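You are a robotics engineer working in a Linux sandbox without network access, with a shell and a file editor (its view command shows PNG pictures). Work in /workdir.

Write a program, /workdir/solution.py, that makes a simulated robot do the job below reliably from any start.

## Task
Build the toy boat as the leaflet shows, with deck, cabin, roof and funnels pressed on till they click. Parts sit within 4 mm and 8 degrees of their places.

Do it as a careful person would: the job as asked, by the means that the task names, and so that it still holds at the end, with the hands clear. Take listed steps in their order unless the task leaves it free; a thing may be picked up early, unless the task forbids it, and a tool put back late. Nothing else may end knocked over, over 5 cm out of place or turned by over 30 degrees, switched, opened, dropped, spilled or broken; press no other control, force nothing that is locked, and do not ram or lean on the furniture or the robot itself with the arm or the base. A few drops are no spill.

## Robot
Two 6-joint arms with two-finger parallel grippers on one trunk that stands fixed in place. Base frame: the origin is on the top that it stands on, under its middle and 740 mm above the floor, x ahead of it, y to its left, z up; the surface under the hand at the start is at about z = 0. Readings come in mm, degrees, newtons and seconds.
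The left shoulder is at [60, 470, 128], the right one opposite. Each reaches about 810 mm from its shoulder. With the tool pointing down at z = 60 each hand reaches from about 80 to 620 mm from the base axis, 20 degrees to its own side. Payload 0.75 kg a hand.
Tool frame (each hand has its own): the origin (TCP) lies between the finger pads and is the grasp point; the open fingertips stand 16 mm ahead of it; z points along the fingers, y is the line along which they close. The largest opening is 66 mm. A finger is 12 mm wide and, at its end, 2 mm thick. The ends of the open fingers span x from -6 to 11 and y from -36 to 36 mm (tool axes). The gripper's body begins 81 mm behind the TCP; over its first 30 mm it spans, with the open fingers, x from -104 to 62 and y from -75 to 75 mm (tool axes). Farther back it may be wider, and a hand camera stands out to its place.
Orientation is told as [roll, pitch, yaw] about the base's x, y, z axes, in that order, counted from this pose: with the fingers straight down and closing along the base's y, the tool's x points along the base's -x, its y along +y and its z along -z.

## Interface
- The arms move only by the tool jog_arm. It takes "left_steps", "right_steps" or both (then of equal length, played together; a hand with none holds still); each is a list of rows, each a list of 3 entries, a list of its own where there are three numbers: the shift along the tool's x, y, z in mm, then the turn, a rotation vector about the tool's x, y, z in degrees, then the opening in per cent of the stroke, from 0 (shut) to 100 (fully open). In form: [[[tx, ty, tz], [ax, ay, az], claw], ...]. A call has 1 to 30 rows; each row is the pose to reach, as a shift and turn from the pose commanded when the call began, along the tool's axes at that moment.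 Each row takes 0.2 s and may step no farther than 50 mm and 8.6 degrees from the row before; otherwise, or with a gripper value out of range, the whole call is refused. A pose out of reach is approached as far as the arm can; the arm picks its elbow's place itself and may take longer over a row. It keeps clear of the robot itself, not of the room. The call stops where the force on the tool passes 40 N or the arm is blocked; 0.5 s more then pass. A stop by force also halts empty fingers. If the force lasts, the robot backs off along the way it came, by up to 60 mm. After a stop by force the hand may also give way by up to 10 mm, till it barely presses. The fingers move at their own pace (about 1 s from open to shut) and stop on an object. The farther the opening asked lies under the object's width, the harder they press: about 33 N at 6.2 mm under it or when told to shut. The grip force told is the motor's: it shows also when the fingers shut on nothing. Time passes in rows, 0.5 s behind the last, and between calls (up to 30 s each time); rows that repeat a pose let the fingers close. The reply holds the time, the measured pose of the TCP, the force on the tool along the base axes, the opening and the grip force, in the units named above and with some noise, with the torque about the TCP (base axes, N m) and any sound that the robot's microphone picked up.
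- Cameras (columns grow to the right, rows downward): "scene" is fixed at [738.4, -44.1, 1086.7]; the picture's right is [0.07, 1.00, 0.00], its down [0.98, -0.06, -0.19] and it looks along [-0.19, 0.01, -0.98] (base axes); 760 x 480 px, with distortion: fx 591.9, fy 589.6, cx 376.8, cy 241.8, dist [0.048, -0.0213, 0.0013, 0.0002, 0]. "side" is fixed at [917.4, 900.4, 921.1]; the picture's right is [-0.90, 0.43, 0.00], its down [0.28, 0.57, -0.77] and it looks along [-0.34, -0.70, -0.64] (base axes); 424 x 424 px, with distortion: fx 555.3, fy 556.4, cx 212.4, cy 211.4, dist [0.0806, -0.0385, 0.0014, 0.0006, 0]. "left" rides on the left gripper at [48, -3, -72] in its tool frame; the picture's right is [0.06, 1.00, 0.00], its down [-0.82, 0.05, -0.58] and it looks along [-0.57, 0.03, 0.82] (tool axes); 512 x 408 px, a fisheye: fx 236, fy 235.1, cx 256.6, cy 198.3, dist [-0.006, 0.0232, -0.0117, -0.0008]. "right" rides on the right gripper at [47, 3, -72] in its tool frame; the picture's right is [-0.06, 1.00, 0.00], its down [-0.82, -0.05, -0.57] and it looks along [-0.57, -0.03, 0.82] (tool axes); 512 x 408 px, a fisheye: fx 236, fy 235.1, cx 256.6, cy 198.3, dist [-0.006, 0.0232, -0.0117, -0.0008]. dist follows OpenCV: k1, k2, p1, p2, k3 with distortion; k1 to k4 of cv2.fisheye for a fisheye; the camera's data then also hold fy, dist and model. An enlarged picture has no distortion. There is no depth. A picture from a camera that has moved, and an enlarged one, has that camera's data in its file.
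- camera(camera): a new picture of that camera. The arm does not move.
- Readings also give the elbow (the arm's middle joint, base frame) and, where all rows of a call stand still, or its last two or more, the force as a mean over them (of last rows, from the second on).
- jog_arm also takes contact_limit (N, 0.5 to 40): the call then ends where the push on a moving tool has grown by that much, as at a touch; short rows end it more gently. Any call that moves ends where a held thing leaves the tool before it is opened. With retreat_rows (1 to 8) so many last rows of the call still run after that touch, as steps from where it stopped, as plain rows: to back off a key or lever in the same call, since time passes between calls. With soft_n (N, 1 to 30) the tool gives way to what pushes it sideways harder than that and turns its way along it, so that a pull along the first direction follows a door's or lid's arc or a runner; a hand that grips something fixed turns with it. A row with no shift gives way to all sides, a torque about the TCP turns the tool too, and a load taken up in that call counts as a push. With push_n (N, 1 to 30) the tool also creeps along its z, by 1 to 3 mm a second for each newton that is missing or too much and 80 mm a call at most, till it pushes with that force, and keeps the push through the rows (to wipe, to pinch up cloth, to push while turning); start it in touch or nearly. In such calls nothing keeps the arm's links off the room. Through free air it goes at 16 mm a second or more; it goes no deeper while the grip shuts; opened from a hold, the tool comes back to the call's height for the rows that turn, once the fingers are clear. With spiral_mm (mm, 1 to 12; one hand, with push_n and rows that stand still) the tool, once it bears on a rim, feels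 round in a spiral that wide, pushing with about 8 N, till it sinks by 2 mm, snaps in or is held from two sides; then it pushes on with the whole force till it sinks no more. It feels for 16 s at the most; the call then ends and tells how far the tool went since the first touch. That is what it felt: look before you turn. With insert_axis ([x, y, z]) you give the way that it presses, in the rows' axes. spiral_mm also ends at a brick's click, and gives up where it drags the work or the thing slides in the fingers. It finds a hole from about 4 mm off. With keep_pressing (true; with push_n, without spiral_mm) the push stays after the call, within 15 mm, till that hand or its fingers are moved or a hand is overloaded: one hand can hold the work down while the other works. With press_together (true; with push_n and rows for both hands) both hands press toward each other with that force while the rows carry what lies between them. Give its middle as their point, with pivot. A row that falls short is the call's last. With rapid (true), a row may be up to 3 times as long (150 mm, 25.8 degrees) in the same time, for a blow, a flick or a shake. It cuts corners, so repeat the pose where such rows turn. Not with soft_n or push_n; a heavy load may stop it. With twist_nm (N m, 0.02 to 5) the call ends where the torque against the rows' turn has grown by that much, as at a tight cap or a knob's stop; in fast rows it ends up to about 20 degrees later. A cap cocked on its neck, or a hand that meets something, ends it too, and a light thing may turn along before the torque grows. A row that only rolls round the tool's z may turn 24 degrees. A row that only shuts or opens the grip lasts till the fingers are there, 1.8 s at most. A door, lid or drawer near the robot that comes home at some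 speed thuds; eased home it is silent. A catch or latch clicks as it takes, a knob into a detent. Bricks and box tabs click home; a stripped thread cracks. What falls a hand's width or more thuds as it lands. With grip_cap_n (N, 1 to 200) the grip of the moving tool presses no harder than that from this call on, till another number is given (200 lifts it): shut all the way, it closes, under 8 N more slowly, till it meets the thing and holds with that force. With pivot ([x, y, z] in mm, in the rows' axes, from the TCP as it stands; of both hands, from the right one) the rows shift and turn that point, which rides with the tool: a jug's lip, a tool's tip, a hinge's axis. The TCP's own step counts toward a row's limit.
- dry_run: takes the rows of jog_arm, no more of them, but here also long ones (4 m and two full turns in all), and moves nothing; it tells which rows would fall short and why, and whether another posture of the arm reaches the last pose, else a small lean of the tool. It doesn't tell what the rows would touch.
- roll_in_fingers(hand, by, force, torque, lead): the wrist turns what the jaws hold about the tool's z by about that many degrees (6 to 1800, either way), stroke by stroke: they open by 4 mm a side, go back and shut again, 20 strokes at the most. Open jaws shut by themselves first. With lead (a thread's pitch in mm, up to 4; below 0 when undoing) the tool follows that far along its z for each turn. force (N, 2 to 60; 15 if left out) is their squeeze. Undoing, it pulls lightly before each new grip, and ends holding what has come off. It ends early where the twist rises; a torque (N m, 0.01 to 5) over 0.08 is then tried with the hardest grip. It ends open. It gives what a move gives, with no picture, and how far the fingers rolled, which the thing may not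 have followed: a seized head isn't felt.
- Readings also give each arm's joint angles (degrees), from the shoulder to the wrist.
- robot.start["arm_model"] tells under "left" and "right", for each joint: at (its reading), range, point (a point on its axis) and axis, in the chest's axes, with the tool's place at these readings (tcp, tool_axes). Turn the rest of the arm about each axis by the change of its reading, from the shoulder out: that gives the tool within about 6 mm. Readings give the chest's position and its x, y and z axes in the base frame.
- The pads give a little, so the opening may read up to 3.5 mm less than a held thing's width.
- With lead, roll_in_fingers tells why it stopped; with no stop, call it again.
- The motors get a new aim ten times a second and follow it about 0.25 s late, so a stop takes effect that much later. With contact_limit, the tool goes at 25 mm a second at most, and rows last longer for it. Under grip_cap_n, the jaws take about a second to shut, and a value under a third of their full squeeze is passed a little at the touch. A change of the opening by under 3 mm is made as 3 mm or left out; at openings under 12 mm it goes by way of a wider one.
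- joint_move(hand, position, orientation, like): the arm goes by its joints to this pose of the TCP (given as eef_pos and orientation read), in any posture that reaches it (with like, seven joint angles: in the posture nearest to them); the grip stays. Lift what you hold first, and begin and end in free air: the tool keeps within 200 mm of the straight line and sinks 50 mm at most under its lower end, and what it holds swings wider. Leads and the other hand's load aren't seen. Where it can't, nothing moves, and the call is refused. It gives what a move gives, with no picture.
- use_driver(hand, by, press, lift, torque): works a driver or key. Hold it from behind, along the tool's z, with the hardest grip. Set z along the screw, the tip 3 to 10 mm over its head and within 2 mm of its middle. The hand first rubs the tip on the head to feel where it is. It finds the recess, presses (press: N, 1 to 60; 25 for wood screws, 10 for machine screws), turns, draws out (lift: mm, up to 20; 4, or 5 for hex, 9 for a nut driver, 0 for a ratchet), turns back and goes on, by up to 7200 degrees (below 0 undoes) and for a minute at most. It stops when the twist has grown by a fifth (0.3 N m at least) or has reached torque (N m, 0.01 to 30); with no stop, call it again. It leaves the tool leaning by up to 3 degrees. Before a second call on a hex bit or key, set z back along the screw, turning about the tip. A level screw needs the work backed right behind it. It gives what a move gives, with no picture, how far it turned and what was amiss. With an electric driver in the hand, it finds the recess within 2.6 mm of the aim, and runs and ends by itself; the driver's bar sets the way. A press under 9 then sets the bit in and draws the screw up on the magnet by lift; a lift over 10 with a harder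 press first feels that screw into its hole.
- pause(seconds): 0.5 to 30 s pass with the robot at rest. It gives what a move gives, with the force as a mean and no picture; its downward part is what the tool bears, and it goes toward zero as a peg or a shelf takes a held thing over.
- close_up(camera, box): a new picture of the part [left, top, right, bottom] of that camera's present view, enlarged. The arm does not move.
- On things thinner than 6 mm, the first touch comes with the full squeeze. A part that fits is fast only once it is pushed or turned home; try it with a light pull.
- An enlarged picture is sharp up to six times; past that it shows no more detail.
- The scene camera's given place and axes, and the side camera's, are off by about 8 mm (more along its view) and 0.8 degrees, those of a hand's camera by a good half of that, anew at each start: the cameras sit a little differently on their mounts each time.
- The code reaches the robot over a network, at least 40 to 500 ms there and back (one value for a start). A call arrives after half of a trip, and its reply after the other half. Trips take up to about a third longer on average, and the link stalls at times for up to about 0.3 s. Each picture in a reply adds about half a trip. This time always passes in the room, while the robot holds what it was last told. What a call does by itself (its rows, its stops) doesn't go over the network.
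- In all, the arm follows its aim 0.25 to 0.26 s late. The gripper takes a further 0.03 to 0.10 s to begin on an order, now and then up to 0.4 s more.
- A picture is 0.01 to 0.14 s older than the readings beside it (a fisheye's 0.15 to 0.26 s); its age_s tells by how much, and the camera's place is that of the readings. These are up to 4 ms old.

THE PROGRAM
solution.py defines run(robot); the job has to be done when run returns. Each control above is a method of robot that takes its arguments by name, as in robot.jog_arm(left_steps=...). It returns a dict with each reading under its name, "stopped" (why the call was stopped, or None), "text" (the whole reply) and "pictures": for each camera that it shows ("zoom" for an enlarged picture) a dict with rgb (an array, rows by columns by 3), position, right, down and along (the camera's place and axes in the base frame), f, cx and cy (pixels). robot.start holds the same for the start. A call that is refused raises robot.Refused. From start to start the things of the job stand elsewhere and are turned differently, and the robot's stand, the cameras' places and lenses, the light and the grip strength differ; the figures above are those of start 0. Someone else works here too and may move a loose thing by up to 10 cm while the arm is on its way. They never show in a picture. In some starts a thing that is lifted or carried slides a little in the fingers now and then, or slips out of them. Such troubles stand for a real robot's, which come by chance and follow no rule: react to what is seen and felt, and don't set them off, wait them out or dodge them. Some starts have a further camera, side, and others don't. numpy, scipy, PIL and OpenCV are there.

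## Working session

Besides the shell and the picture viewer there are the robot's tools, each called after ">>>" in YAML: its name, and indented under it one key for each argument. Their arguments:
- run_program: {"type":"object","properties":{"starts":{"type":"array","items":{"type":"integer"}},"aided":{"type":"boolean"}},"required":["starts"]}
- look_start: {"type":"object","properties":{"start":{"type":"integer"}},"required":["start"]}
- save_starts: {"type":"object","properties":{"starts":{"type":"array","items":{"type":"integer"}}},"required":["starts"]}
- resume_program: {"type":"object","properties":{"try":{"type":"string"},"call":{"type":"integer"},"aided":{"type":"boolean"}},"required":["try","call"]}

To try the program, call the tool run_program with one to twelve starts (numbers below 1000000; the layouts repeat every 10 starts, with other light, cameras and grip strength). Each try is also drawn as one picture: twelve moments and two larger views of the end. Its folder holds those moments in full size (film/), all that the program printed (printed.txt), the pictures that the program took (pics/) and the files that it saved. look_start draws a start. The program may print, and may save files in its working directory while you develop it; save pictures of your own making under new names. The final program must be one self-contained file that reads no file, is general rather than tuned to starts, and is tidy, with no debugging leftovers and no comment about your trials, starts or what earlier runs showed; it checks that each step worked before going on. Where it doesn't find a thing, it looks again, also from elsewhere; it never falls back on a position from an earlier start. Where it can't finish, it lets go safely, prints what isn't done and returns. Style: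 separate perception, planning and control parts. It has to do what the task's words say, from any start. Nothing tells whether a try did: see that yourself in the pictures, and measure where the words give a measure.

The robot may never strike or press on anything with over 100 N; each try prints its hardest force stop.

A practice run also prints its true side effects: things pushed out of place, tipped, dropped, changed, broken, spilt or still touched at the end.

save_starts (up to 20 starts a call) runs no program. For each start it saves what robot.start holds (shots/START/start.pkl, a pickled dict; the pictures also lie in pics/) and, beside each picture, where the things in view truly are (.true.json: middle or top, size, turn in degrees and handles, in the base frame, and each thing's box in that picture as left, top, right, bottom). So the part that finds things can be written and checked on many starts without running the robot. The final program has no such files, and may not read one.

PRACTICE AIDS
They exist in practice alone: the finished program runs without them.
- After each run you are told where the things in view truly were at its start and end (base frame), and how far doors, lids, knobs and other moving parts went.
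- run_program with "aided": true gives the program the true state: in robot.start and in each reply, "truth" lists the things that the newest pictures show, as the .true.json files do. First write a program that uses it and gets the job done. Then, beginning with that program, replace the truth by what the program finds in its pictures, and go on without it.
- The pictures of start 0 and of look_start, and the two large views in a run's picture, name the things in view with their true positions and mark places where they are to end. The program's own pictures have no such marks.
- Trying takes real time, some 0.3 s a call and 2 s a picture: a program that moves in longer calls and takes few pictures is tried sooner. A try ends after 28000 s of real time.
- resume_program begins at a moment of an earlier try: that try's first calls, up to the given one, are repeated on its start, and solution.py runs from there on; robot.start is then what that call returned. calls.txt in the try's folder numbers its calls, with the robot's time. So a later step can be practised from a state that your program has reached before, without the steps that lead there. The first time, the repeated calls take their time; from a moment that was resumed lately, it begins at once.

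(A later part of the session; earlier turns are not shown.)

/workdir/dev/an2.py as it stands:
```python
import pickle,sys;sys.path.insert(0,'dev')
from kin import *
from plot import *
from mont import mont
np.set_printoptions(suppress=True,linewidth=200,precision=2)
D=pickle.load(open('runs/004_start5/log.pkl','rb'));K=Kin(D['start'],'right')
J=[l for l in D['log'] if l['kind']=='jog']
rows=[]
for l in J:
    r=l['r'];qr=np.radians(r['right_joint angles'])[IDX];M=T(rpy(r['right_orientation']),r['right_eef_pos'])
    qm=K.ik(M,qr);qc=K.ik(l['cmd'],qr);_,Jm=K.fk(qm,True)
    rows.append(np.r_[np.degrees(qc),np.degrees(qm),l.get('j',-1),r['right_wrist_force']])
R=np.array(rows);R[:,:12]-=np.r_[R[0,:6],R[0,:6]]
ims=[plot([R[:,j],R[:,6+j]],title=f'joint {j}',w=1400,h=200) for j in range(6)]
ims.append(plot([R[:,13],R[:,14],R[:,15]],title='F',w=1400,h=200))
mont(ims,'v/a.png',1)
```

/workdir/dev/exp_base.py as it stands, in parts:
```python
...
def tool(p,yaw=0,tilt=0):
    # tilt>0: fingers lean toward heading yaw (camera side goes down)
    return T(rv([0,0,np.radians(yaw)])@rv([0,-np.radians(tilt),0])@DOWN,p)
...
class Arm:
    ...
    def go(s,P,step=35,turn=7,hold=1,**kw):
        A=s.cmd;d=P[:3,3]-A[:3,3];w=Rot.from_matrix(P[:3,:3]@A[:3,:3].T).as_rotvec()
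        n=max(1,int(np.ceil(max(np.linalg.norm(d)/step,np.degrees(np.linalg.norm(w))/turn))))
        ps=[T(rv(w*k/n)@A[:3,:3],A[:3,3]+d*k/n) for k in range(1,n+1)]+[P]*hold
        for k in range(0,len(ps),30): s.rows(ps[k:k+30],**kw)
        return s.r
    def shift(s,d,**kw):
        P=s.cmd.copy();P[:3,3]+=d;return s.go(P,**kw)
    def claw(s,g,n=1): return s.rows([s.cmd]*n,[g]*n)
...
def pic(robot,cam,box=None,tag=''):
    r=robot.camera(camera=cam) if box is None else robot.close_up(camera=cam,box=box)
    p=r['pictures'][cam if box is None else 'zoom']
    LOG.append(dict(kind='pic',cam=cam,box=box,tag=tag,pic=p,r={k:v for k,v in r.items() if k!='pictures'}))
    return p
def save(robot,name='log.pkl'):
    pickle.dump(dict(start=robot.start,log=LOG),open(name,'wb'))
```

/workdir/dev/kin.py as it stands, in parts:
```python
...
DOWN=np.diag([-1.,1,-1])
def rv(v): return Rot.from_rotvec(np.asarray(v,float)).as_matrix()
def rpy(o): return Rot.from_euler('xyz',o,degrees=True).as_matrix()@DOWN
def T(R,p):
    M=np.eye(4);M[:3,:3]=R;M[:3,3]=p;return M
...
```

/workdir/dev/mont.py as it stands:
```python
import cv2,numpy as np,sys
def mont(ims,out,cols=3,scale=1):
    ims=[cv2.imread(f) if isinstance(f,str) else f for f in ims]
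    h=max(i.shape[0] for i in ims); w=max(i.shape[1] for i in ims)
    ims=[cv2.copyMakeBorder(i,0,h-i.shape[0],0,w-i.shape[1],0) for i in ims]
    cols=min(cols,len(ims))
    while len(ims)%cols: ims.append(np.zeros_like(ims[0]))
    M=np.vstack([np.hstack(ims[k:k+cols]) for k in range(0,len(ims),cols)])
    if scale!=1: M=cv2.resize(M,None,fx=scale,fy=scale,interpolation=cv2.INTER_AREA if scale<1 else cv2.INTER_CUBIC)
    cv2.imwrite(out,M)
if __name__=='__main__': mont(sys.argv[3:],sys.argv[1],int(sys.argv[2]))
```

View /workdir/v/a.png

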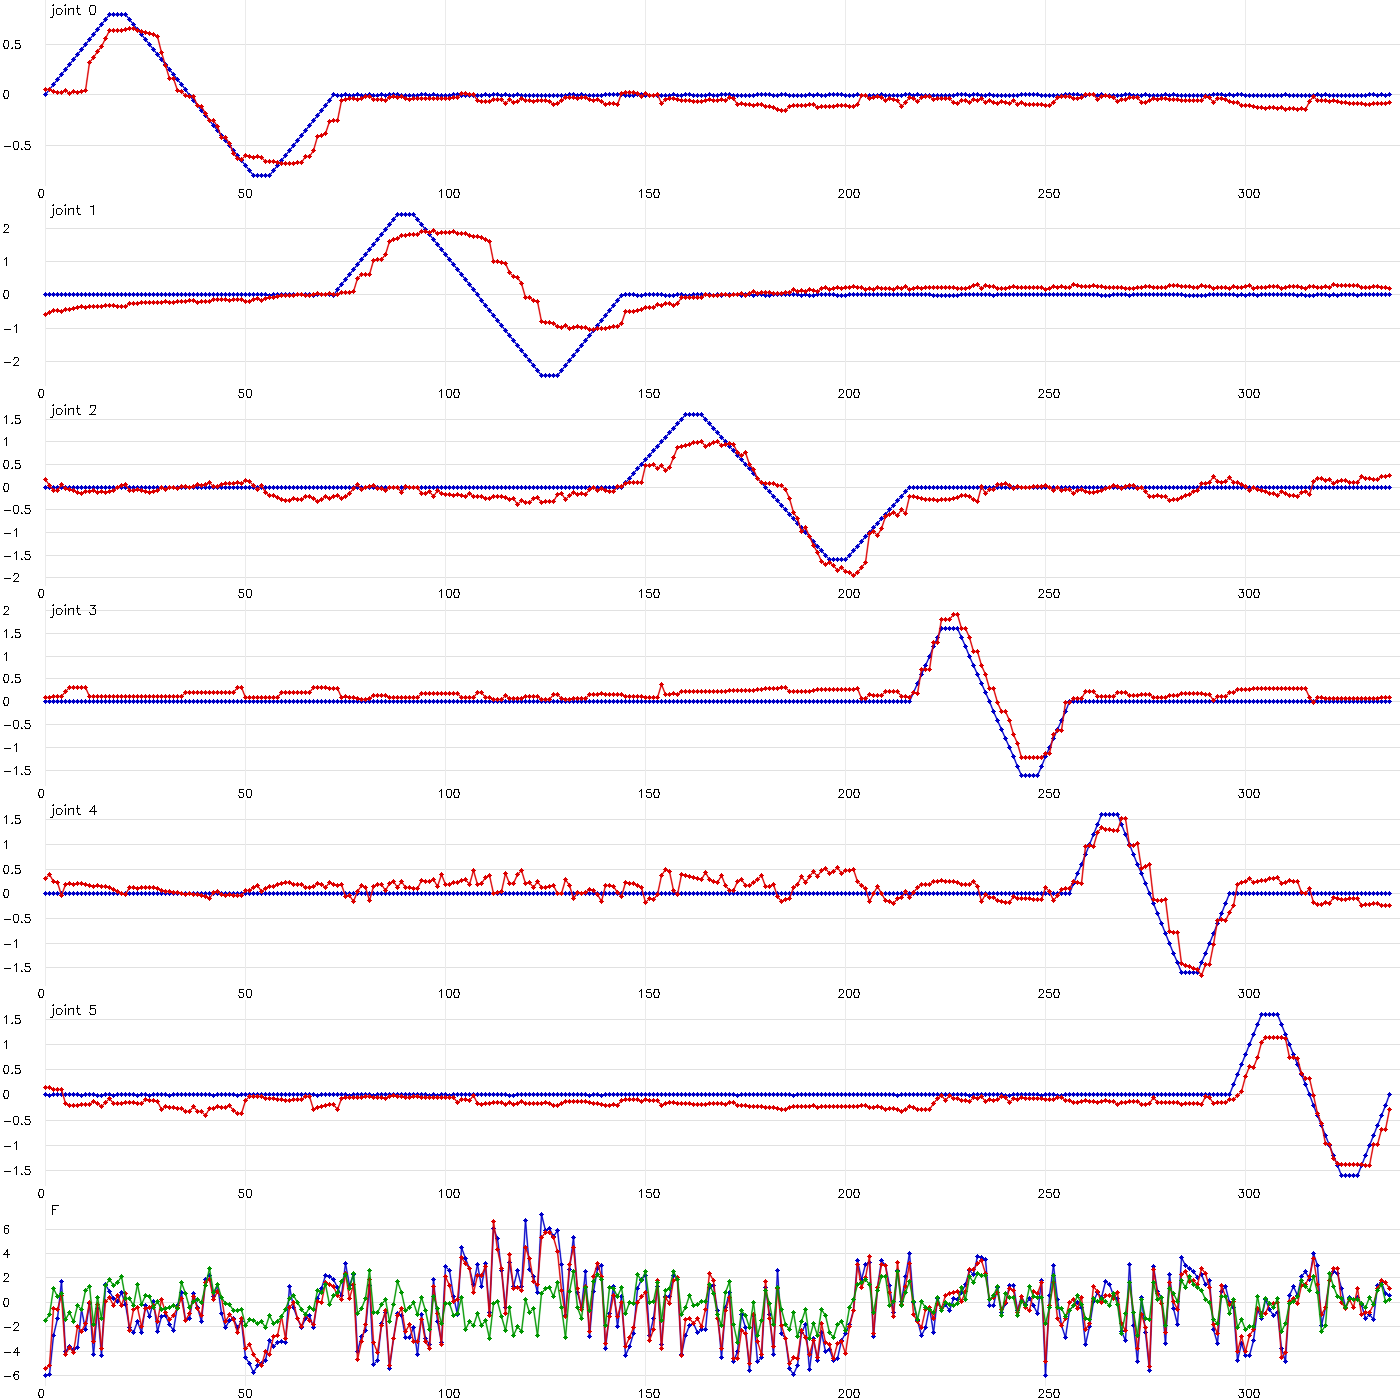

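```bash
cd /workdir; cat >> dev/an2.py <<'EOF'
for i in list(range(0,60))+list(range(98,126))+list(range(296,337)):
    l=J[i];r=l['r'];M=T(rpy(r['right_orientation']),r['right_eef_pos']);C=l['cmd']
    eul=Rot.from_matrix(C[:3,:3]@DOWN).as_euler('xyz',degrees=True)
    print(i,'c',C[:3,3].round(1),eul.round(2),'m',r['right_eef_pos'],r['right_orientation'],'F',r['right_wrist_force'])
EOF
python3 dev/an2.py
```

```text
0 c [ 430. -140.  130.] [ 0.  0. 45.] m [428.1, -140.6, 134.1] [0.1, -0.1, 44.9] F [-6.0, -5.4, -1.5]
1 c [ 429.7 -139.7  130. ] [ 0.    0.   45.05] m [428.3, -140.4, 134.3] [0.1, -0.1, 44.9] F [-5.9, -5.2, -1.0]
2 c [ 429.4 -139.4  130. ] [ 0.   0.  45.1] m [429.1, -139.9, 134.4] [0.1, -0.3, 44.9] F [-2.7, -0.5, 1.1]
3 c [ 429.1 -139.   130. ] [ 0.    0.   45.15] m [429.2, -139.9, 134.3] [0.1, -0.3, 44.9] F [-1.3, -0.6, 0.5]
4 c [ 428.8 -138.7  130. ] [ 0.   0.  45.2] m [429.5, -139.6, 134.1] [0.1, -0.5, 44.9] F [1.7, 0.6, 0.7]
5 c [ 428.6 -138.4  130. ] [ 0.    0.   45.25] m [428.8, -139.5, 134.0] [0.2, -0.3, 45.2] F [-4.0, -4.3, -1.4]
6 c [ 428.3 -138.1  130. ] [ 0.   0.  45.3] m [428.8, -139.4, 134.0] [0.3, -0.3, 45.2] F [-3.6, -3.7, -0.8]
7 c [ 428.  -137.7  130. ] [ 0.    0.   45.35] m [428.8, -139.2, 133.8] [0.3, -0.3, 45.2] F [-3.9, -4.1, -1.6]
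8 c [ 427.7 -137.4  130. ] [ 0.   0.  45.4] m [428.9, -139.2, 133.8] [0.3, -0.3, 45.2] F [-3.7, -2.0, -0.3]
9 c [ 427.4 -137.1  130. ] [ 0.    0.   45.45] m [428.9, -139.1, 133.8] [0.3, -0.3, 45.2] F [-0.6, -2.4, -0.6]
10 c [ 427.1 -136.8  130. ] [ 0.   0.  45.5] m [428.8, -139.1, 133.7] [0.3, -0.3, 45.2] F [-2.2, -1.7, 1.0]
11 c [ 426.8 -136.5  130. ] [ 0.    0.   45.55] m [427.7, -137.7, 133.6] [0.1, -0.3, 45.5] F [-0.1, 0.0, 1.3]
12 c [ 426.5 -136.1  130. ] [ 0.   0.  45.6] m [427.4, -137.4, 133.5] [0.1, -0.3, 45.5] F [-4.3, -3.2, -1.8]
13 c [ 426.2 -135.8  130. ] [ 0.    0.   45.65] m [427.1, -137.0, 133.6] [0.1, -0.3, 45.6] F [-0.5, -0.2, 0.4]
14 c [ 425.9 -135.5  130. ] [ 0.   0.  45.7] m [426.8, -136.7, 133.5] [0.1, -0.3, 45.7] F [-4.4, -3.8, -1.3]
15 c [ 425.6 -135.2  130. ] [ 0.    0.   45.75] m [426.5, -136.1, 133.3] [0.1, -0.3, 45.7] F [1.5, 0.1, 1.4]
16 c [ 425.4 -134.9  130. ] [ 0.   0.  45.8] m [426.0, -135.6, 133.2] [0.1, -0.3, 45.7] F [0.9, 0.4, 1.9]
17 c [ 425.4 -134.9  130. ] [ 0.   0.  45.8] m [426.0, -135.6, 133.0] [0.1, -0.3, 45.8] F [0.3, -0.3, 1.4]
18 c [ 425.4 -134.9  130. ] [ 0.   0.  45.8] m [425.9, -135.7, 132.9] [0.1, -0.3, 45.8] F [0.1, 0.6, 1.6]
19 c [ 425.4 -134.9  130. ] [ 0.   0.  45.8] m [425.9, -135.7, 132.7] [0.1, -0.3, 45.8] F [0.8, -0.3, 2.1]
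20 c [ 425.4 -134.9  130. ] [ 0.   0.  45.8] m [425.8, -135.6, 132.6] [0.1, -0.3, 45.8] F [-0.2, 0.7, 0.3]
21 c [ 425.6 -135.2  130. ] [ 0.    0.   45.75] m [425.8, -135.6, 132.5] [0.1, -0.2, 45.8] F [-2.1, -2.3, 0.3]
22 c [ 425.9 -135.5  130. ] [ 0.   0.  45.7] m [425.8, -135.6, 132.5] [0.1, -0.2, 45.8] F [-2.5, -0.6, -0.3]
23 c [ 426.2 -135.8  130. ] [ 0.    0.   45.65] m [425.9, -135.7, 132.4] [0.1, -0.2, 45.8] F [-1.6, -0.4, 1.5]
24 c [ 426.5 -136.1  130. ] [ 0.   0.  45.6] m [426.0, -135.7, 132.4] [0.1, -0.2, 45.8] F [-2.5, -2.0, -0.2]
25 c [ 426.8 -136.5  130. ] [ 0.    0.   45.55] m [426.1, -135.8, 132.5] [0.1, -0.2, 45.7] F [-0.3, -0.5, 0.6]
26 c [ 427.1 -136.8  130. ] [ 0.   0.  45.5] m [426.2, -135.8, 132.4] [0.1, -0.2, 45.7] F [-1.2, -0.4, 0.5]
27 c [ 427.4 -137.1  130. ] [ 0.    0.   45.45] m [426.2, -135.9, 132.4] [0.1, -0.2, 45.7] F [0.1, -0.3, -0.4]
28 c [ 427.7 -137.4  130. ] [ 0.   0.  45.4] m [426.3, -136.0, 132.3] [0.1, -0.2, 45.7] F [-2.4, -1.6, 0.1]
29 c [ 428.  -137.7  130. ] [ 0.    0.   45.35] m [427.2, -137.1, 132.1] [0.1, -0.2, 45.7] F [-1.2, 0.2, -0.6]
30 c [ 428.3 -138.1  130. ] [ 0.   0.  45.3] m [428.1, -137.8, 131.9] [0.1, -0.2, 45.5] F [-1.1, -0.8, -0.5]
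31 c [ 428.6 -138.4  130. ] [ 0.    0.   45.25] m [428.7, -138.7, 132.0] [0.1, -0.2, 45.4] F [-1.8, -1.4, -0.4]
32 c [ 428.8 -138.7  130. ] [ 0.   0.  45.2] m [428.7, -138.7, 131.9] [0.1, -0.2, 45.4] F [-2.3, -1.1, -0.3]
33 c [ 429.1 -139.   130. ] [ 0.    0.   45.15] m [429.5, -139.4, 131.8] [0.1, -0.2, 45.3] F [-0.3, -0.4, -0.5]
34 c [ 429.4 -139.4  130. ] [ 0.   0.  45.1] m [429.5, -139.5, 131.7] [0.1, -0.2, 45.3] F [0.8, 0.3, 1.6]
35 c [ 429.7 -139.7  130. ] [ 0.    0.   45.05] m [429.5, -139.5, 131.6] [0.2, -0.2, 45.3] F [-1.5, -1.5, 0.7]
36 c [ 430. -140.  130.] [ 0.  0. 45.] m [429.6, -139.5, 131.6] [0.2, -0.2, 45.3] F [-1.3, -0.9, -0.4]
37 c [ 430.3 -140.3  130. ] [ 0.    0.   44.95] m [429.6, -139.5, 131.5] [0.2, -0.2, 45.2] F [0.7, 0.5, 0.1]
38 c [ 430.6 -140.6  130. ] [ 0.   0.  44.9] m [430.0, -140.2, 131.6] [0.2, -0.2, 45.2] F [-0.4, -0.5, 0.2]
39 c [ 430.9 -141.   130. ] [ 0.    0.   44.85] m [430.1, -140.2, 131.5] [0.2, -0.2, 45.2] F [-1.6, -1.1, 0.0]
40 c [ 431.1 -141.3  130. ] [ 0.   0.  44.8] m [430.5, -140.7, 131.4] [0.2, -0.2, 45.2] F [1.9, 1.6, 1.4]
41 c [ 431.4 -141.6  130. ] [ 0.    0.   44.75] m [430.9, -141.1, 131.1] [0.2, -0.2, 45.0] F [2.2, 1.9, 2.8]
42 c [ 431.7 -141.9  130. ] [ 0.   0.  44.7] m [430.9, -141.2, 131.0] [0.2, -0.1, 45.0] F [0.5, 0.2, 0.8]
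43 c [ 432.  -142.3  130. ] [ 0.    0.   44.65] m [431.2, -141.6, 131.1] [0.2, -0.1, 44.9] F [1.5, 0.9, 1.5]
44 c [ 432.3 -142.6  130. ] [ 0.   0.  44.6] m [431.8, -142.3, 130.8] [0.2, -0.1, 44.8] F [-0.9, 0.4, 0.4]
45 c [ 432.6 -142.9  130. ] [ 0.    0.   44.55] m [431.8, -142.3, 130.7] [0.2, -0.1, 44.8] F [-2.1, -1.6, -0.1]
46 c [ 432.9 -143.2  130. ] [ 0.   0.  44.5] m [432.1, -142.8, 130.9] [0.2, -0.1, 44.7] F [-1.5, -1.0, -0.2]
47 c [ 433.2 -143.6  130. ] [ 0.    0.   44.45] m [432.7, -143.4, 130.8] [0.2, -0.1, 44.7] F [-1.3, -1.4, -0.7]
48 c [ 433.4 -143.9  130. ] [ 0.   0.  44.4] m [432.7, -143.5, 130.7] [0.3, -0.1, 44.7] F [-2.1, -2.5, -0.7]
49 c [ 433.7 -144.2  130. ] [ 0.    0.   44.35] m [432.8, -143.5, 130.7] [0.3, -0.1, 44.7] F [-1.6, -1.3, -0.6]
50 c [ 434.  -144.5  130. ] [ 0.   0.  44.3] m [432.6, -144.2, 131.0] [0.1, 0.0, 44.5] F [-4.5, -3.8, -1.9]
51 c [ 434.3 -144.9  130. ] [ 0.    0.   44.25] m [432.7, -144.2, 131.0] [0.1, 0.0, 44.4] F [-5.0, -3.5, -1.4]
52 c [ 434.6 -145.2  130. ] [ 0.   0.  44.2] m [432.9, -144.1, 131.1] [0.1, 0.0, 44.4] F [-5.8, -4.3, -1.5]
53 c [ 434.6 -145.2  130. ] [ 0.   0.  44.2] m [433.0, -144.0, 131.2] [0.1, 0.0, 44.4] F [-5.2, -4.8, -1.7]
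54 c [ 434.6 -145.2  130. ] [ 0.   0.  44.2] m [433.1, -144.0, 131.3] [0.1, -0.1, 44.4] F [-5.0, -5.2, -1.6]
55 c [ 434.6 -145.2  130. ] [ 0.   0.  44.2] m [433.6, -144.0, 131.4] [0.1, -0.1, 44.4] F [-4.8, -4.0, -2.1]
56 c [ 434.6 -145.2  130. ] [ 0.   0.  44.2] m [433.7, -143.9, 131.5] [0.1, -0.1, 44.4] F [-3.1, -4.3, -1.1]
57 c [ 434.3 -144.9  130. ] [ 0.    0.   44.25] m [433.7, -143.9, 131.5] [0.1, -0.1, 44.4] F [-3.6, -2.8, -1.7]
58 c [ 434.  -144.5  130. ] [ 0.   0.  44.3] m [433.8, -143.9, 131.6] [0.1, -0.1, 44.4] F [-3.3, -2.7, -1.6]
59 c [ 433.7 -144.2  130. ] [ 0.    0.   44.35] m [433.7, -143.6, 131.6] [0.2, -0.1, 44.4] F [-3.2, -1.2, -1.2]
98 c [ 429.9 -140.1  117. ] [ 0.09  1.5  45.  ] m [429.5, -140.0, 114.4] [0.3, 1.9, 45.0] F [-1.6, -0.9, -0.5]
99 c [ 429.9 -140.1  118.3] [ 0.08  1.35 45.  ] m [429.1, -140.4, 114.6] [0.3, 2.1, 45.0] F [-3.3, -3.5, -1.7]
100 c [ 430.  -140.   119.6] [ 0.07  1.2  45.  ] m [429.6, -139.9, 114.6] [0.3, 1.9, 45.0] F [2.9, 2.1, -0.1]
101 c [ 430.  -140.   120.9] [ 0.06  1.05 45.  ] m [429.6, -139.9, 114.6] [0.3, 1.9, 45.0] F [2.6, 1.4, -0.1]
102 c [ 430.  -140.   122.2] [ 0.05  0.9  45.  ] m [429.6, -139.8, 114.7] [0.3, 1.9, 45.0] F [0.5, 0.1, -1.1]
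103 c [ 430.  -140.   123.5] [ 0.04  0.75 45.  ] m [429.5, -139.9, 114.9] [0.3, 1.9, 45.1] F [-1.0, 0.2, -0.9]
104 c [ 430.  -140.   124.8] [ 0.03  0.6  45.  ] m [429.5, -139.9, 115.1] [0.2, 1.9, 45.1] F [4.5, 3.7, 0.4]
105 c [ 430.  -140.   126.1] [ 0.03  0.45 45.  ] m [429.5, -139.9, 115.2] [0.2, 1.9, 45.1] F [3.6, 3.2, -2.2]
106 c [ 430.  -140.   127.4] [ 0.02  0.3  45.  ] m [429.6, -139.9, 115.5] [0.2, 1.8, 45.1] F [2.8, 2.8, -1.6]
107 c [ 430.  -140.   128.7] [ 0.01  0.15 45.  ] m [429.1, -140.4, 116.0] [0.2, 2.0, 45.0] F [1.5, 0.8, -1.9]
108 c [ 430. -140.  130.] [ 0.  0. 45.] m [429.9, -139.8, 116.0] [0.3, 1.7, 45.1] F [3.1, 2.2, -0.9]
109 c [ 430.  -140.   131.3] [-0.01 -0.15 45.  ] m [429.9, -139.9, 116.2] [0.3, 1.7, 45.1] F [1.3, 2.2, -1.9]
110 c [ 430.  -140.   132.6] [-0.02 -0.3  45.  ] m [430.0, -140.3, 117.1] [0.2, 1.7, 45.1] F [3.2, 2.9, -1.5]
111 c [ 430.  -140.   133.9] [-0.03 -0.45 45.  ] m [429.9, -140.4, 117.5] [0.2, 1.7, 45.1] F [-0.8, -1.1, -3.0]
112 c [ 430.  -140.   135.2] [-0.03 -0.6  45.  ] m [430.7, -139.6, 122.4] [0.1, 0.8, 45.1] F [6.1, 6.6, -0.1]
113 c [ 429.9 -140.   136.5] [-0.04 -0.75 45.  ] m [430.7, -139.7, 122.5] [0.1, 0.8, 45.1] F [5.2, 4.3, 0.1]
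114 c [ 429.9 -140.1  137.8] [-0.05 -0.9  45.  ] m [430.6, -139.7, 122.7] [0.1, 0.8, 45.1] F [2.6, 2.8, -1.2]
115 c [ 429.9 -140.1  139.1] [-0.06 -1.05 45.  ] m [429.8, -140.5, 123.1] [0.2, 1.1, 45.1] F [-0.4, -0.9, -2.3]
116 c [ 429.9 -140.1  140.4] [-0.07 -1.2  45.  ] m [430.4, -139.9, 125.6] [0.1, 0.6, 45.1] F [3.3, 3.9, -0.4]
117 c [ 429.9 -140.1  141.7] [-0.08 -1.35 45.  ] m [430.5, -140.1, 126.5] [0.1, 0.5, 45.1] F [1.3, 1.1, -2.7]
118 c [ 429.8 -140.1  143. ] [-0.09 -1.5  45.  ] m [430.4, -140.1, 127.6] [0.1, 0.5, 45.1] F [2.6, 1.2, -2.0]
119 c [ 429.8 -140.2  144.3] [-0.09 -1.65 45.  ] m [429.7, -140.3, 128.7] [0.1, 0.5, 45.1] F [1.3, 1.0, -2.4]
120 c [ 429.8 -140.2  145.6] [-0.1 -1.8 45. ] m [430.5, -139.7, 132.4] [0.1, -0.2, 45.1] F [6.7, 4.5, 0.2]
121 c [ 429.7 -140.2  146.9] [-0.11 -1.95 45.  ] m [430.5, -139.7, 132.5] [0.1, -0.2, 45.1] F [2.7, 3.6, -0.8]
122 c [ 429.7 -140.3  148.2] [-0.12 -2.1  45.  ] m [430.5, -139.7, 132.8] [0.1, -0.3, 45.1] F [2.1, 1.7, -0.5]
123 c [ 429.7 -140.3  149.5] [-0.13 -2.25 45.  ] m [430.1, -140.0, 133.0] [0.1, -0.2, 45.1] F [0.8, 1.5, -2.7]
124 c [ 429.6 -140.3  150.8] [-0.14 -2.4  45.  ] m [430.8, -139.7, 138.6] [0.0, -1.0, 45.1] F [7.2, 5.3, 0.7]
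125 c [ 429.6 -140.3  150.8] [-0.14 -2.4  45.  ] m [430.7, -139.7, 138.7] [0.0, -1.0, 45.1] F [5.9, 5.7, 1.1]
296 c [ 430. -140.  130.] [ 0.  0. 45.] m [430.3, -139.6, 127.3] [0.2, 0.0, 45.0] F [0.0, -0.2, -0.9]
297 c [ 430. -140.  130.] [-0.   0.  44.8] m [430.3, -139.7, 127.3] [0.2, 0.1, 45.0] F [-0.4, 0.1, 0.2]
298 c [ 430. -140.  130.] [-0.   0.  44.6] m [429.0, -140.5, 127.5] [0.3, 0.5, 44.9] F [-4.8, -4.0, -2.1]
299 c [ 430. -140.  130.] [-0.  -0.  44.4] m [429.2, -140.6, 127.7] [0.3, 0.5, 44.8] F [-3.4, -2.8, -1.4]
300 c [ 430. -140.  130.] [-0.  -0.  44.2] m [429.3, -140.6, 127.8] [0.3, 0.5, 44.5] F [-4.4, -4.0, -2.2]
301 c [ 430. -140.  130.] [-0. -0. 44.] m [429.4, -140.5, 128.0] [0.3, 0.5, 44.3] F [-4.4, -2.7, -2.0]
302 c [ 430. -140.  130.] [-0.  -0.  43.8] m [429.5, -140.5, 128.3] [0.3, 0.4, 44.3] F [-3.1, -2.2, -2.0]
303 c [ 430. -140.  130.] [-0.  -0.  43.6] m [429.6, -140.5, 128.4] [0.3, 0.4, 44.1] F [-0.6, -0.5, 0.5]
304 c [ 430. -140.  130.] [-0.  -0.  43.4] m [429.6, -140.5, 128.5] [0.3, 0.4, 43.8] F [-1.3, -0.9, -1.2]
305 c [ 430. -140.  130.] [-0.  -0.  43.4] m [429.7, -140.5, 128.5] [0.3, 0.4, 43.7] F [0.2, -0.9, 0.3]
306 c [ 430. -140.  130.] [-0.  -0.  43.4] m [429.7, -140.4, 128.6] [0.3, 0.4, 43.7] F [-0.6, -0.1, -0.1]
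307 c [ 430. -140.  130.] [-0.  -0.  43.4] m [429.7, -140.4, 128.6] [0.3, 0.4, 43.7] F [-1.1, -0.1, -0.4]
308 c [ 430. -140.  130.] [-0.  -0.  43.4] m [429.8, -140.4, 128.7] [0.3, 0.4, 43.7] F [-0.8, 0.0, 0.3]
309 c [ 430. -140.  130.] [-0.  -0.  43.6] m [429.8, -140.3, 128.8] [0.3, 0.3, 43.7] F [-3.8, -4.5, -2.4]
310 c [ 430. -140.  130.] [-0.  -0.  43.8] m [430.0, -140.3, 128.8] [0.3, 0.3, 43.7] F [-4.9, -4.1, -1.7]
311 c [ 430. -140.  130.] [-0. -0. 44.] m [430.0, -140.2, 128.9] [0.3, 0.3, 44.1] F [0.6, 0.1, -0.1]
312 c [ 430. -140.  130.] [-0.  -0.  44.2] m [430.0, -140.2, 128.8] [0.3, 0.3, 44.1] F [1.3, 0.3, 0.1]
313 c [ 430. -140.  130.] [-0.  -0.  44.4] m [430.1, -140.2, 128.8] [0.3, 0.3, 44.1] F [0.6, -0.1, 0.5]
314 c [ 430. -140.  130.] [-0.   0.  44.6] m [430.4, -139.8, 128.8] [0.3, 0.1, 44.4] F [2.1, 1.4, 1.8]
315 c [ 430. -140.  130.] [-0.   0.  44.8] m [430.4, -139.9, 128.7] [0.3, 0.1, 44.5] F [2.5, 1.5, 1.3]
316 c [ 430. -140.  130.] [ 0.  0. 45.] m [430.4, -140.0, 128.6] [0.1, 0.2, 44.6] F [1.9, 2.1, 1.0]
317 c [ 430. -140.  130.] [ 0.  -0.  45.2] m [430.2, -140.1, 127.2] [0.0, 0.2, 45.0] F [4.0, 3.6, 2.1]
318 c [ 430. -140.  130.] [ 0.  -0.  45.4] m [430.1, -140.1, 127.0] [0.1, 0.2, 45.3] F [3.0, 1.5, 0.8]
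319 c [ 430. -140.  130.] [ 0.  -0.  45.6] m [430.1, -140.1, 127.0] [0.1, 0.2, 45.5] F [-1.9, -1.0, -2.4]
320 c [ 430. -140.  130.] [ 0.  -0.  45.8] m [430.2, -140.1, 127.1] [0.1, 0.2, 45.9] F [-0.4, -0.4, -1.9]
321 c [ 430. -140.  130.] [ 0. -0. 46.] m [430.2, -140.2, 127.1] [0.1, 0.2, 45.9] F [1.8, 1.8, 2.4]
322 c [ 430. -140.  130.] [ 0.  -0.  46.2] m [430.1, -140.2, 127.0] [0.1, 0.3, 46.2] F [2.5, 2.8, 1.3]
323 c [ 430. -140.  130.] [ 0.  -0.  46.4] m [430.1, -140.3, 126.9] [0.1, 0.3, 46.3] F [2.4, 2.8, 0.5]
324 c [ 430. -140.  130.] [ 0.  -0.  46.6] m [430.1, -140.4, 126.9] [0.1, 0.3, 46.3] F [1.1, 0.0, 0.3]
325 c [ 430. -140.  130.] [ 0.  -0.  46.6] m [430.1, -140.4, 126.9] [0.1, 0.3, 46.3] F [-0.5, -0.5, -0.4]
326 c [ 430. -140.  130.] [ 0.  -0.  46.6] m [430.2, -140.4, 126.9] [0.1, 0.3, 46.3] F [0.4, 0.2, 0.3]
327 c [ 430. -140.  130.] [ 0.  -0.  46.6] m [430.2, -140.4, 126.9] [0.1, 0.3, 46.3] F [0.2, -0.4, 0.2]
328 c [ 430. -140.  130.] [ 0.  -0.  46.6] m [430.2, -140.4, 126.9] [0.1, 0.3, 46.3] F [0.4, 1.1, 0.2]
329 c [ 430. -140.  130.] [ 0.  -0.  46.4] m [430.2, -140.4, 127.0] [0.1, 0.2, 46.3] F [-0.2, -1.0, -0.1]
330 c [ 430. -140.  130.] [ 0.  -0.  46.2] m [430.3, -140.4, 127.0] [0.1, 0.2, 46.3] F [-1.3, -0.8, -0.4]
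331 c [ 430. -140.  130.] [ 0. -0. 46.] m [430.3, -140.4, 127.0] [0.1, 0.2, 46.3] F [-1.0, -0.8, 0.4]
332 c [ 430. -140.  130.] [ 0.  -0.  45.8] m [430.3, -140.3, 127.1] [0.1, 0.2, 45.9] F [-1.4, -0.2, -0.2]
333 c [ 430. -140.  130.] [ 0.  -0.  45.6] m [430.3, -140.3, 127.1] [0.1, 0.2, 45.9] F [1.4, 1.1, 1.0]
334 c [ 430. -140.  130.] [ 0.  -0.  45.4] m [430.2, -140.4, 127.0] [0.1, 0.2, 45.6] F [1.6, 1.8, 1.5]
335 c [ 430. -140.  130.] [ 0.  -0.  45.2] m [430.2, -140.4, 127.0] [0.1, 0.2, 45.6] F [0.7, 1.6, 0.1]
336 c [ 430. -140.  130.] [ 0.  0. 45.] m [430.1, -140.4, 127.0] [0.1, 0.2, 45.2] F [0.6, 1.1, 0.2]
```

```bash
cd /workdir; cat >> dev/exp_base.py <<'EOF'
def camT(p): return T(np.array([p['right'],p['down'],p['along']]).T,p['position'])
def proj(p,Pc):
    Pc=np.atleast_2d(Pc);k=p.get('dist');m=p.get('model');x,y,z=Pc.T
    if m=='fisheye':
        r=np.hypot(x,y);th=np.arctan2(r,z);t2=th*th;s=th*(1+t2*(k[0]+t2*(k[1]+t2*(k[2]+t2*k[3]))))/np.maximum(r,1e-9);u,v=x*s,y*s
    else:
        u,v=x/z,y/z
        if m=='radial':
            r2=u*u+v*v;s=1+r2*(k[0]+r2*(k[1]+r2*k[4]));u,v=u*s+2*k[2]*u*v+k[3]*(r2+2*u*u),v*s+k[2]*(r2+2*v*v)+2*k[3]*u*v
    return np.c_[p['f']*u+p['cx'],p.get('fy',p['f'])*v+p['cy']]
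def zoom_at(robot,cam,base,pos,rad,tag=''):
    Pc=np.linalg.inv(camT(base))@np.r_[pos,1];c=proj(base,Pc[:3])[0];h=base['f']*rad/np.linalg.norm(Pc[:3])
    H,W=base['rgb'].shape[:2]
    box=[max(0,c[0]-h),max(0,c[1]-h),min(W,c[0]+h),min(H,c[1]+h)]
    if box[2]-box[0]<8 or box[3]-box[1]<8: return None
    return pic(robot,cam,[int(round(b)) for b in box],tag)
def wrist_dist(side,P):
    w=P[:3,3]-200*P[:3,2];return np.linalg.norm(w-[60,470 if side=='left' else -470,128])
def reachable(side,p,yaw,lim=590,t0=0):
    sh=np.array([60,470 if side=='left' else -470]);d=np.array(p[:2])-sh;ax=np.array([d[1],-d[0],0])/np.linalg.norm(d)
    for t in range(t0,60,2):
        P=tool(p,yaw,0);P[:3,:3]=rv(ax*np.radians(t))@P[:3,:3]
        if wrist_dist(side,P)<lim: return P
EOF
cat > dev/e3.py <<'EOF'
def run(robot):
    tr={}
    for t in robot.start['truth']['things'] if isinstance(robot.start['truth'],dict) else robot.start['truth']:
        tr.setdefault(t['name'],[]).append(t)
    print(tr.keys())
    R=Arm(robot,'right');L=Arm(robot,'left')
    R.go(tool([330,-420,220],0));L.go(tool([330,480,240],0))
    for cam in ('scene','side'):
        b=pic(robot,cam,tag='all')
        for n in tr:
            if 'tray' in n or 'leaflet' in n or 'shirt' in n: continue
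            t=tr[n][0];zoom_at(robot,cam,b,t['centre'],max(55,max(t['size'])*.6),n)
    for a,names in ((R,['boat deck','ballast weight','paddle wheel axle','boat hull']),(L,['white lifebuoy','boat cabin','cabin roof','orange lifebuoy','toy captain','boat mast','boat funnel'])):
        for n in names:
            t=tr[n][0];c=np.array(t['centre']);big=max(t['size'])
            for yaw,back,up in ((-50,0,50),(0,-25,55),(50,25,50),(100,0,70)) if a is R else ((-110,0,50),(-60,-25,55),(-10,25,50),(40,0,70)):
                z=t['foot_top_z'][1]+up+(20 if big>150 else 0)
                if a is L: z=max(z,140 if n in('boat mast','toy captain') else 100)
                p=c-back*np.array([np.cos(np.radians(yaw)),np.sin(np.radians(yaw)),0]);p[2]=z
                P=reachable(a.side,p,yaw)
                if a is L:
                    up_=a.cmd.copy();up_[2,3]=max(150,up_[2,3]);a.go(up_,hold=0);Q=P.copy();Q[2,3]=max(150,z);a.go(Q,hold=0)
                a.go(P,hold=3)
                b=pic(robot,a.side,tag=n)
                zoom_at(robot,a.side,b,c,big*.5+(22 if big<150 else -10),n)
        if a is R:
            a.go(tool([420,-60,200],30,10))
            for g in (100,75,50,25,0):
                a.claw(g,2);pic(robot,'right',tag='fing');pic(robot,'right',[150,100,362,300],'fing')
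            a.claw(100);a.go(tool([330,-420,220],0))
        else:
            a.shift([0,0,60]);a.go(tool([440,60,200],-40,20))
            for g in (100,50):
                a.claw(g,2);pic(robot,'left',tag='fing');pic(robot,'left',[150,100,362,300],'fing')
    save(robot)
EOF
cat dev/kin.py dev/exp_base.py dev/e3.py > solution.py
```

```text
(no output)
```

>>> run_program:
  starts: [4,7]
  aided: true

```text
start 4: the program ran to its end; ended at 242 s after 240 calls; force stops 0; side effects: none; picture: runs/005_start4/film.png
truly, at the start (base frame, mm): boat hull middle [485.0, -66.0, 20.0], turned 123.0 degrees; ballast weight middle [600.0, -328.0, 15.0], turned 170.0 degrees; ballast weight middle [608.0, -279.0, 15.0], turned 170.0 degrees; paddle wheel axle middle [486.0, -280.0, 31.0], turned 170.0 degrees; boat mast middle [405.0, 258.0, 51.0], turned 91.0 degrees; toy captain middle [460.0, 258.0, 25.0], turned 91.0 degrees; orange lifebuoy middle [523.0, 251.0, 9.0], turned 91.0 degrees; white lifebuoy middle [587.0, 251.0, 9.0], turned 91.0 degrees; boat deck middle [498.0, -390.0, 22.0], turned 170.0 degrees; boat cabin middle [581.0, 144.0, 24.0], turned 91.0 degrees; cabin roof middle [501.0, 144.0, 15.0], turned 91.0 degrees; boat funnel middle [406.0, 118.0, 22.0], turned 91.0 degrees; boat funnel middle [406.0, 176.0, 22.0], turned 91.0 degrees; boat leaflet middle [198.0, 104.0, 133.0], turned 88.0 degrees; small red t-shirt middle [204.0, -254.0, 11.0], its own corners (two of the hem, then the upper outer ends) [[95.0, -281.0, 12.0], [95.0, -207.0, 8.0], [174.0, -188.0, 9.0], [176.0, -319.0, 11.0]], the middle of its top edge [92.0, -259.0, 8.0], 27% lying open; cabin parts tray middle [496.0, 189.0, 9.0], turned 91.0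 degrees
truly, at the end (base frame, mm): boat hull middle [485.0, -66.0, 20.0], turned 123.0 degrees; ballast weight middle [600.0, -328.0, 15.0], turned 170.0 degrees; ballast weight middle [608.0, -279.0, 15.0], turned 170.0 degrees; paddle wheel axle middle [486.0, -280.0, 31.0], turned 170.0 degrees; boat mast middle [405.0, 258.0, 51.0], turned 91.0 degrees; toy captain middle [460.0, 258.0, 25.0], turned 91.0 degrees; orange lifebuoy middle [523.0, 251.0, 9.0], turned 91.0 degrees; white lifebuoy middle [587.0, 251.0, 9.0], turned 91.0 degrees; boat deck middle [498.0, -390.0, 22.0], turned 170.0 degrees; boat cabin middle [581.0, 144.0, 24.0], turned 91.0 degrees; cabin roof middle [501.0, 144.0, 15.0], turned 91.0 degrees; boat funnel middle [406.0, 118.0, 22.0], turned 91.0 degrees; boat funnel middle [406.0, 176.0, 22.0], turned 91.0 degrees; cabin parts tray middle [496.0, 189.0, 9.0], turned 91.0 degrees; boat leaflet middle [198.0, 104.0, 133.0], turned 88.0 degrees; deck parts tray middle [512.0, -340.0, 7.0], turned 80.0 degrees
dict_keys(['boat hull', 'ballast weight', 'paddle wheel axle', 'boat mast', 'toy captain', 'orange lifebuoy', 'white lifebuoy', 'boat deck', 'boat cabin', 'cabin roof', 'boat funnel', 'boat leaflet', 'small red t-shirt', 'cabin parts tray'])

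start 7: the program ran to its end; ended at 275 s after 240 calls; force stops 0; side effects: none; picture: runs/005_start7/film.png
truly, at the start (base frame, mm): boat hull middle [477.0, -72.0, 20.0], turned 101.0 degrees; ballast weight middle [600.0, -336.0, 15.0], turned 176.0 degrees; ballast weight middle [604.0, -286.0, 15.0], turned 176.0 degrees; paddle wheel axle middle [483.0, -298.0, 31.0], turned 176.0 degrees; boat mast middle [409.0, 257.0, 51.0], turned 92.0 degrees; toy captain middle [464.0, 259.0, 25.0], turned 92.0 degrees; orange lifebuoy middle [527.0, 253.0, 9.0], turned 92.0 degrees; white lifebuoy middle [591.0, 256.0, 9.0], turned 92.0 degrees; boat deck middle [504.0, -407.0, 22.0], turned 176.0 degrees; boat cabin middle [588.0, 149.0, 24.0], turned 92.0 degrees; cabin roof middle [508.0, 146.0, 15.0], turned 92.0 degrees; boat funnel middle [414.0, 117.0, 22.0], turned 92.0 degrees; boat funnel middle [412.0, 175.0, 22.0], turned 92.0 degrees; boat leaflet middle [186.0, 145.0, 133.0], turned 81.0 degrees; cabin parts tray middle [502.0, 190.0, 9.0], turned 92.0 degrees; small red t-shirt middle [204.0, -254.0, 11.0], its own corners (two of the hem, then the upper outer ends) [[95.0, -281.0, 12.0], [95.0, -207.0, 8.0], [174.0, -188.0, 9.0], [176.0, -319.0, 11.0]], the middle of its top edge [92.0, -259.0, 8.0], 27% lying open
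truly, at the end (base frame, mm): boat hull middle [477.0, -72.0, 20.0], turned 101.0 degrees; ballast weight middle [600.0, -336.0, 15.0], turned 176.0 degrees; ballast weight middle [604.0, -286.0, 15.0], turned 176.0 degrees; paddle wheel axle middle [483.0, -298.0, 31.0], turned 176.0 degrees; boat mast middle [409.0, 257.0, 51.0], turned 92.0 degrees; toy captain middle [464.0, 259.0, 25.0], turned 92.0 degrees; orange lifebuoy middle [527.0, 253.0, 9.0], turned 92.0 degrees; white lifebuoy middle [591.0, 256.0, 9.0], turned 92.0 degrees; boat deck middle [504.0, -407.0, 22.0], turned 176.0 degrees; boat cabin middle [588.0, 149.0, 24.0], turned 92.0 degrees; cabin roof middle [508.0, 146.0, 15.0], turned 92.0 degrees; boat funnel middle [414.0, 117.0, 22.0], turned 92.0 degrees; boat funnel middle [412.0, 175.0, 22.0], turned 92.0 degrees; cabin parts tray middle [502.0, 190.0, 9.0], turned 92.0 degrees; boat leaflet middle [184.0, 140.0, 133.0], turned 82.0 degrees; deck parts tray middle [513.0, -355.0, 7.0], turned 86.0 degrees
dict_keys(['boat hull', 'ballast weight', 'paddle wheel axle', 'boat mast', 'toy captain', 'orange lifebuoy', 'white lifebuoy', 'boat deck', 'boat cabin', 'cabin roof', 'boat funnel', 'boat leaflet', 'cabin parts tray', 'small red t-shirt'])
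```

```bash
cd /workdir; cat > dev/v1.py <<'EOF'
import pickle,sys;sys.path.insert(0,'dev')
from mont import *
D=pickle.load(open(sys.argv[1]+'/log.pkl','rb'))
P=[l for l in D['log'] if l['kind']=='pic']
if len(sys.argv)==2:
    print([(i,l['cam'][0],l['tag'].split()[-1],'z' if l['box'] else '') for i,l in enumerate(P)])
else:
    ims=[]
    for i in map(int,sys.argv[3:]):
        im=P[i]['pic']['rgb'][...,::-1].copy();cv2.putText(im,str(i),(5,20),0,.6,(0,255,255),2);ims.append(im)
    mont(ims,'v/a.png',int(sys.argv[2]))
EOF
python3 dev/v1.py runs/005_start4; python3 dev/v1.py runs/005_start4 3 25 27 29 33 37 41 43 49 53
```

```text
[(0, 's', 'all', ''), (1, 's', 'hull', 'z'), (2, 's', 'weight', 'z'), (3, 's', 'axle', 'z'), (4, 's', 'mast', 'z'), (5, 's', 'captain', 'z'), (6, 's', 'lifebuoy', 'z'), (7, 's', 'lifebuoy', 'z'), (8, 's', 'deck', 'z'), (9, 's', 'cabin', 'z'), (10, 's', 'roof', 'z'), (11, 's', 'funnel', 'z'), (12, 's', 'all', ''), (13, 's', 'hull', 'z'), (14, 's', 'weight', 'z'), (15, 's', 'axle', 'z'), (16, 's', 'mast', 'z'), (17, 's', 'captain', 'z'), (18, 's', 'lifebuoy', 'z'), (19, 's', 'lifebuoy', 'z'), (20, 's', 'deck', 'z'), (21, 's', 'cabin', 'z'), (22, 's', 'roof', 'z'), (23, 's', 'funnel', 'z'), (24, 'r', 'deck', ''), (25, 'r', 'deck', 'z'), (26, 'r', 'deck', ''), (27, 'r', 'deck', 'z'), (28, 'r', 'deck', ''), (29, 'r', 'deck', 'z'), (30, 'r', 'deck', ''), (31, 'r', 'deck', 'z'), (32, 'r', 'weight', ''), (33, 'r', 'weight', 'z'), (34, 'r', 'weight', ''), (35, 'r', 'weight', 'z'), (36, 'r', 'weight', ''), (37, 'r', 'weight', 'z'), (38, 'r', 'weight', ''), (39, 'r', 'weight', 'z'), (40, 'r', 'axle', ''), (41, 'r', 'axle', 'z'), (42, 'r', 'axle', ''), (43, 'r', 'axle', 'z'), (44, 'r', 'axle', ''), (45, 'r', 'axle', 'z'), (46, 'r', 'axle', ''), (47, 'r',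 'axle', 'z'), (48, 'r', 'hull', ''), (49, 'r', 'hull', 'z'), (50, 'r', 'hull', ''), (51, 'r', 'hull', 'z'), (52, 'r', 'hull', ''), (53, 'r', 'hull', 'z'), (54, 'r', 'hull', ''), (55, 'r', 'hull', 'z'), (56, 'r', 'fing', ''), (57, 'r', 'fing', 'z'), (58, 'r', 'fing', ''), (59, 'r', 'fing', 'z'), (60, 'r', 'fing', ''), (61, 'r', 'fing', 'z'), (62, 'r', 'fing', ''), (63, 'r', 'fing', 'z'), (64, 'r', 'fing', ''), (65, 'r', 'fing', 'z'), (66, 'l', 'lifebuoy', ''), (67, 'l', 'lifebuoy', 'z'), (68, 'l', 'lifebuoy', ''), (69, 'l', 'lifebuoy', 'z'), (70, 'l', 'lifebuoy', ''), (71, 'l', 'lifebuoy', 'z'), (72, 'l', 'lifebuoy', ''), (73, 'l', 'lifebuoy', 'z'), (74, 'l', 'cabin', ''), (75, 'l', 'cabin', 'z'), (76, 'l', 'cabin', ''), (77, 'l', 'cabin', 'z'), (78, 'l', 'cabin', ''), (79, 'l', 'cabin', 'z'), (80, 'l', 'cabin', ''), (81, 'l', 'cabin', 'z'), (82, 'l', 'roof', ''), (83, 'l', 'roof', 'z'), (84, 'l', 'roof', ''), (85, 'l', 'roof', 'z'), (86, 'l', 'roof', ''), (87, 'l', 'roof', 'z'), (88, 'l', 'roof', ''), (89, 'l', 'roof', 'z'), (90, 'l', 'lifebuoy', ''), (91, 'l', 'lifebuoy', 'z'), (92, 'l', 'lifebuoy', ''), (93, 'l', 'lifebuoy', 'z'), (94, 'l', 'lifebuoy', ''), (95, 'l', 'lifebuoy', 'z'), (96, 'l', 'lifebuoy', ''), (97, 'l', 'lifebuoy', 'z'), (98, 'l', 'captain', ''), (99, 'l', 'captain', 'z'), (100, 'l', 'captain', ''), (101, 'l', 'captain', 'z'), (102, 'l', 'captain', ''), (103, 'l', 'captain', 'z'), (104, 'l', 'captain', ''), (105, 'l', 'captain', 'z'), (106, 'l', 'mast', ''), (107, 'l', 'mast', 'z'), (108, 'l', 'mast', ''), (109, 'l', 'mast', 'z'), (110, 'l', 'mast', ''), (111, 'l', 'mast', 'z'), (112, 'l', 'mast', ''), (113, 'l', 'mast', 'z'), (114, 'l', 'funnel', ''), (115, 'l', 'funnel', 'z'), (116, 'l', 'funnel', ''), (117, 'l', 'funnel', 'z'), (118, 'l', 'funnel',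 ''), (119, 'l', 'funnel', 'z'), (120, 'l', 'funnel', ''), (121, 'l', 'funnel', 'z'), (122, 'l', 'fing', ''), (123, 'l', 'fing', 'z'), (124, 'l', 'fing', ''), (125, 'l', 'fing', 'z')]
```

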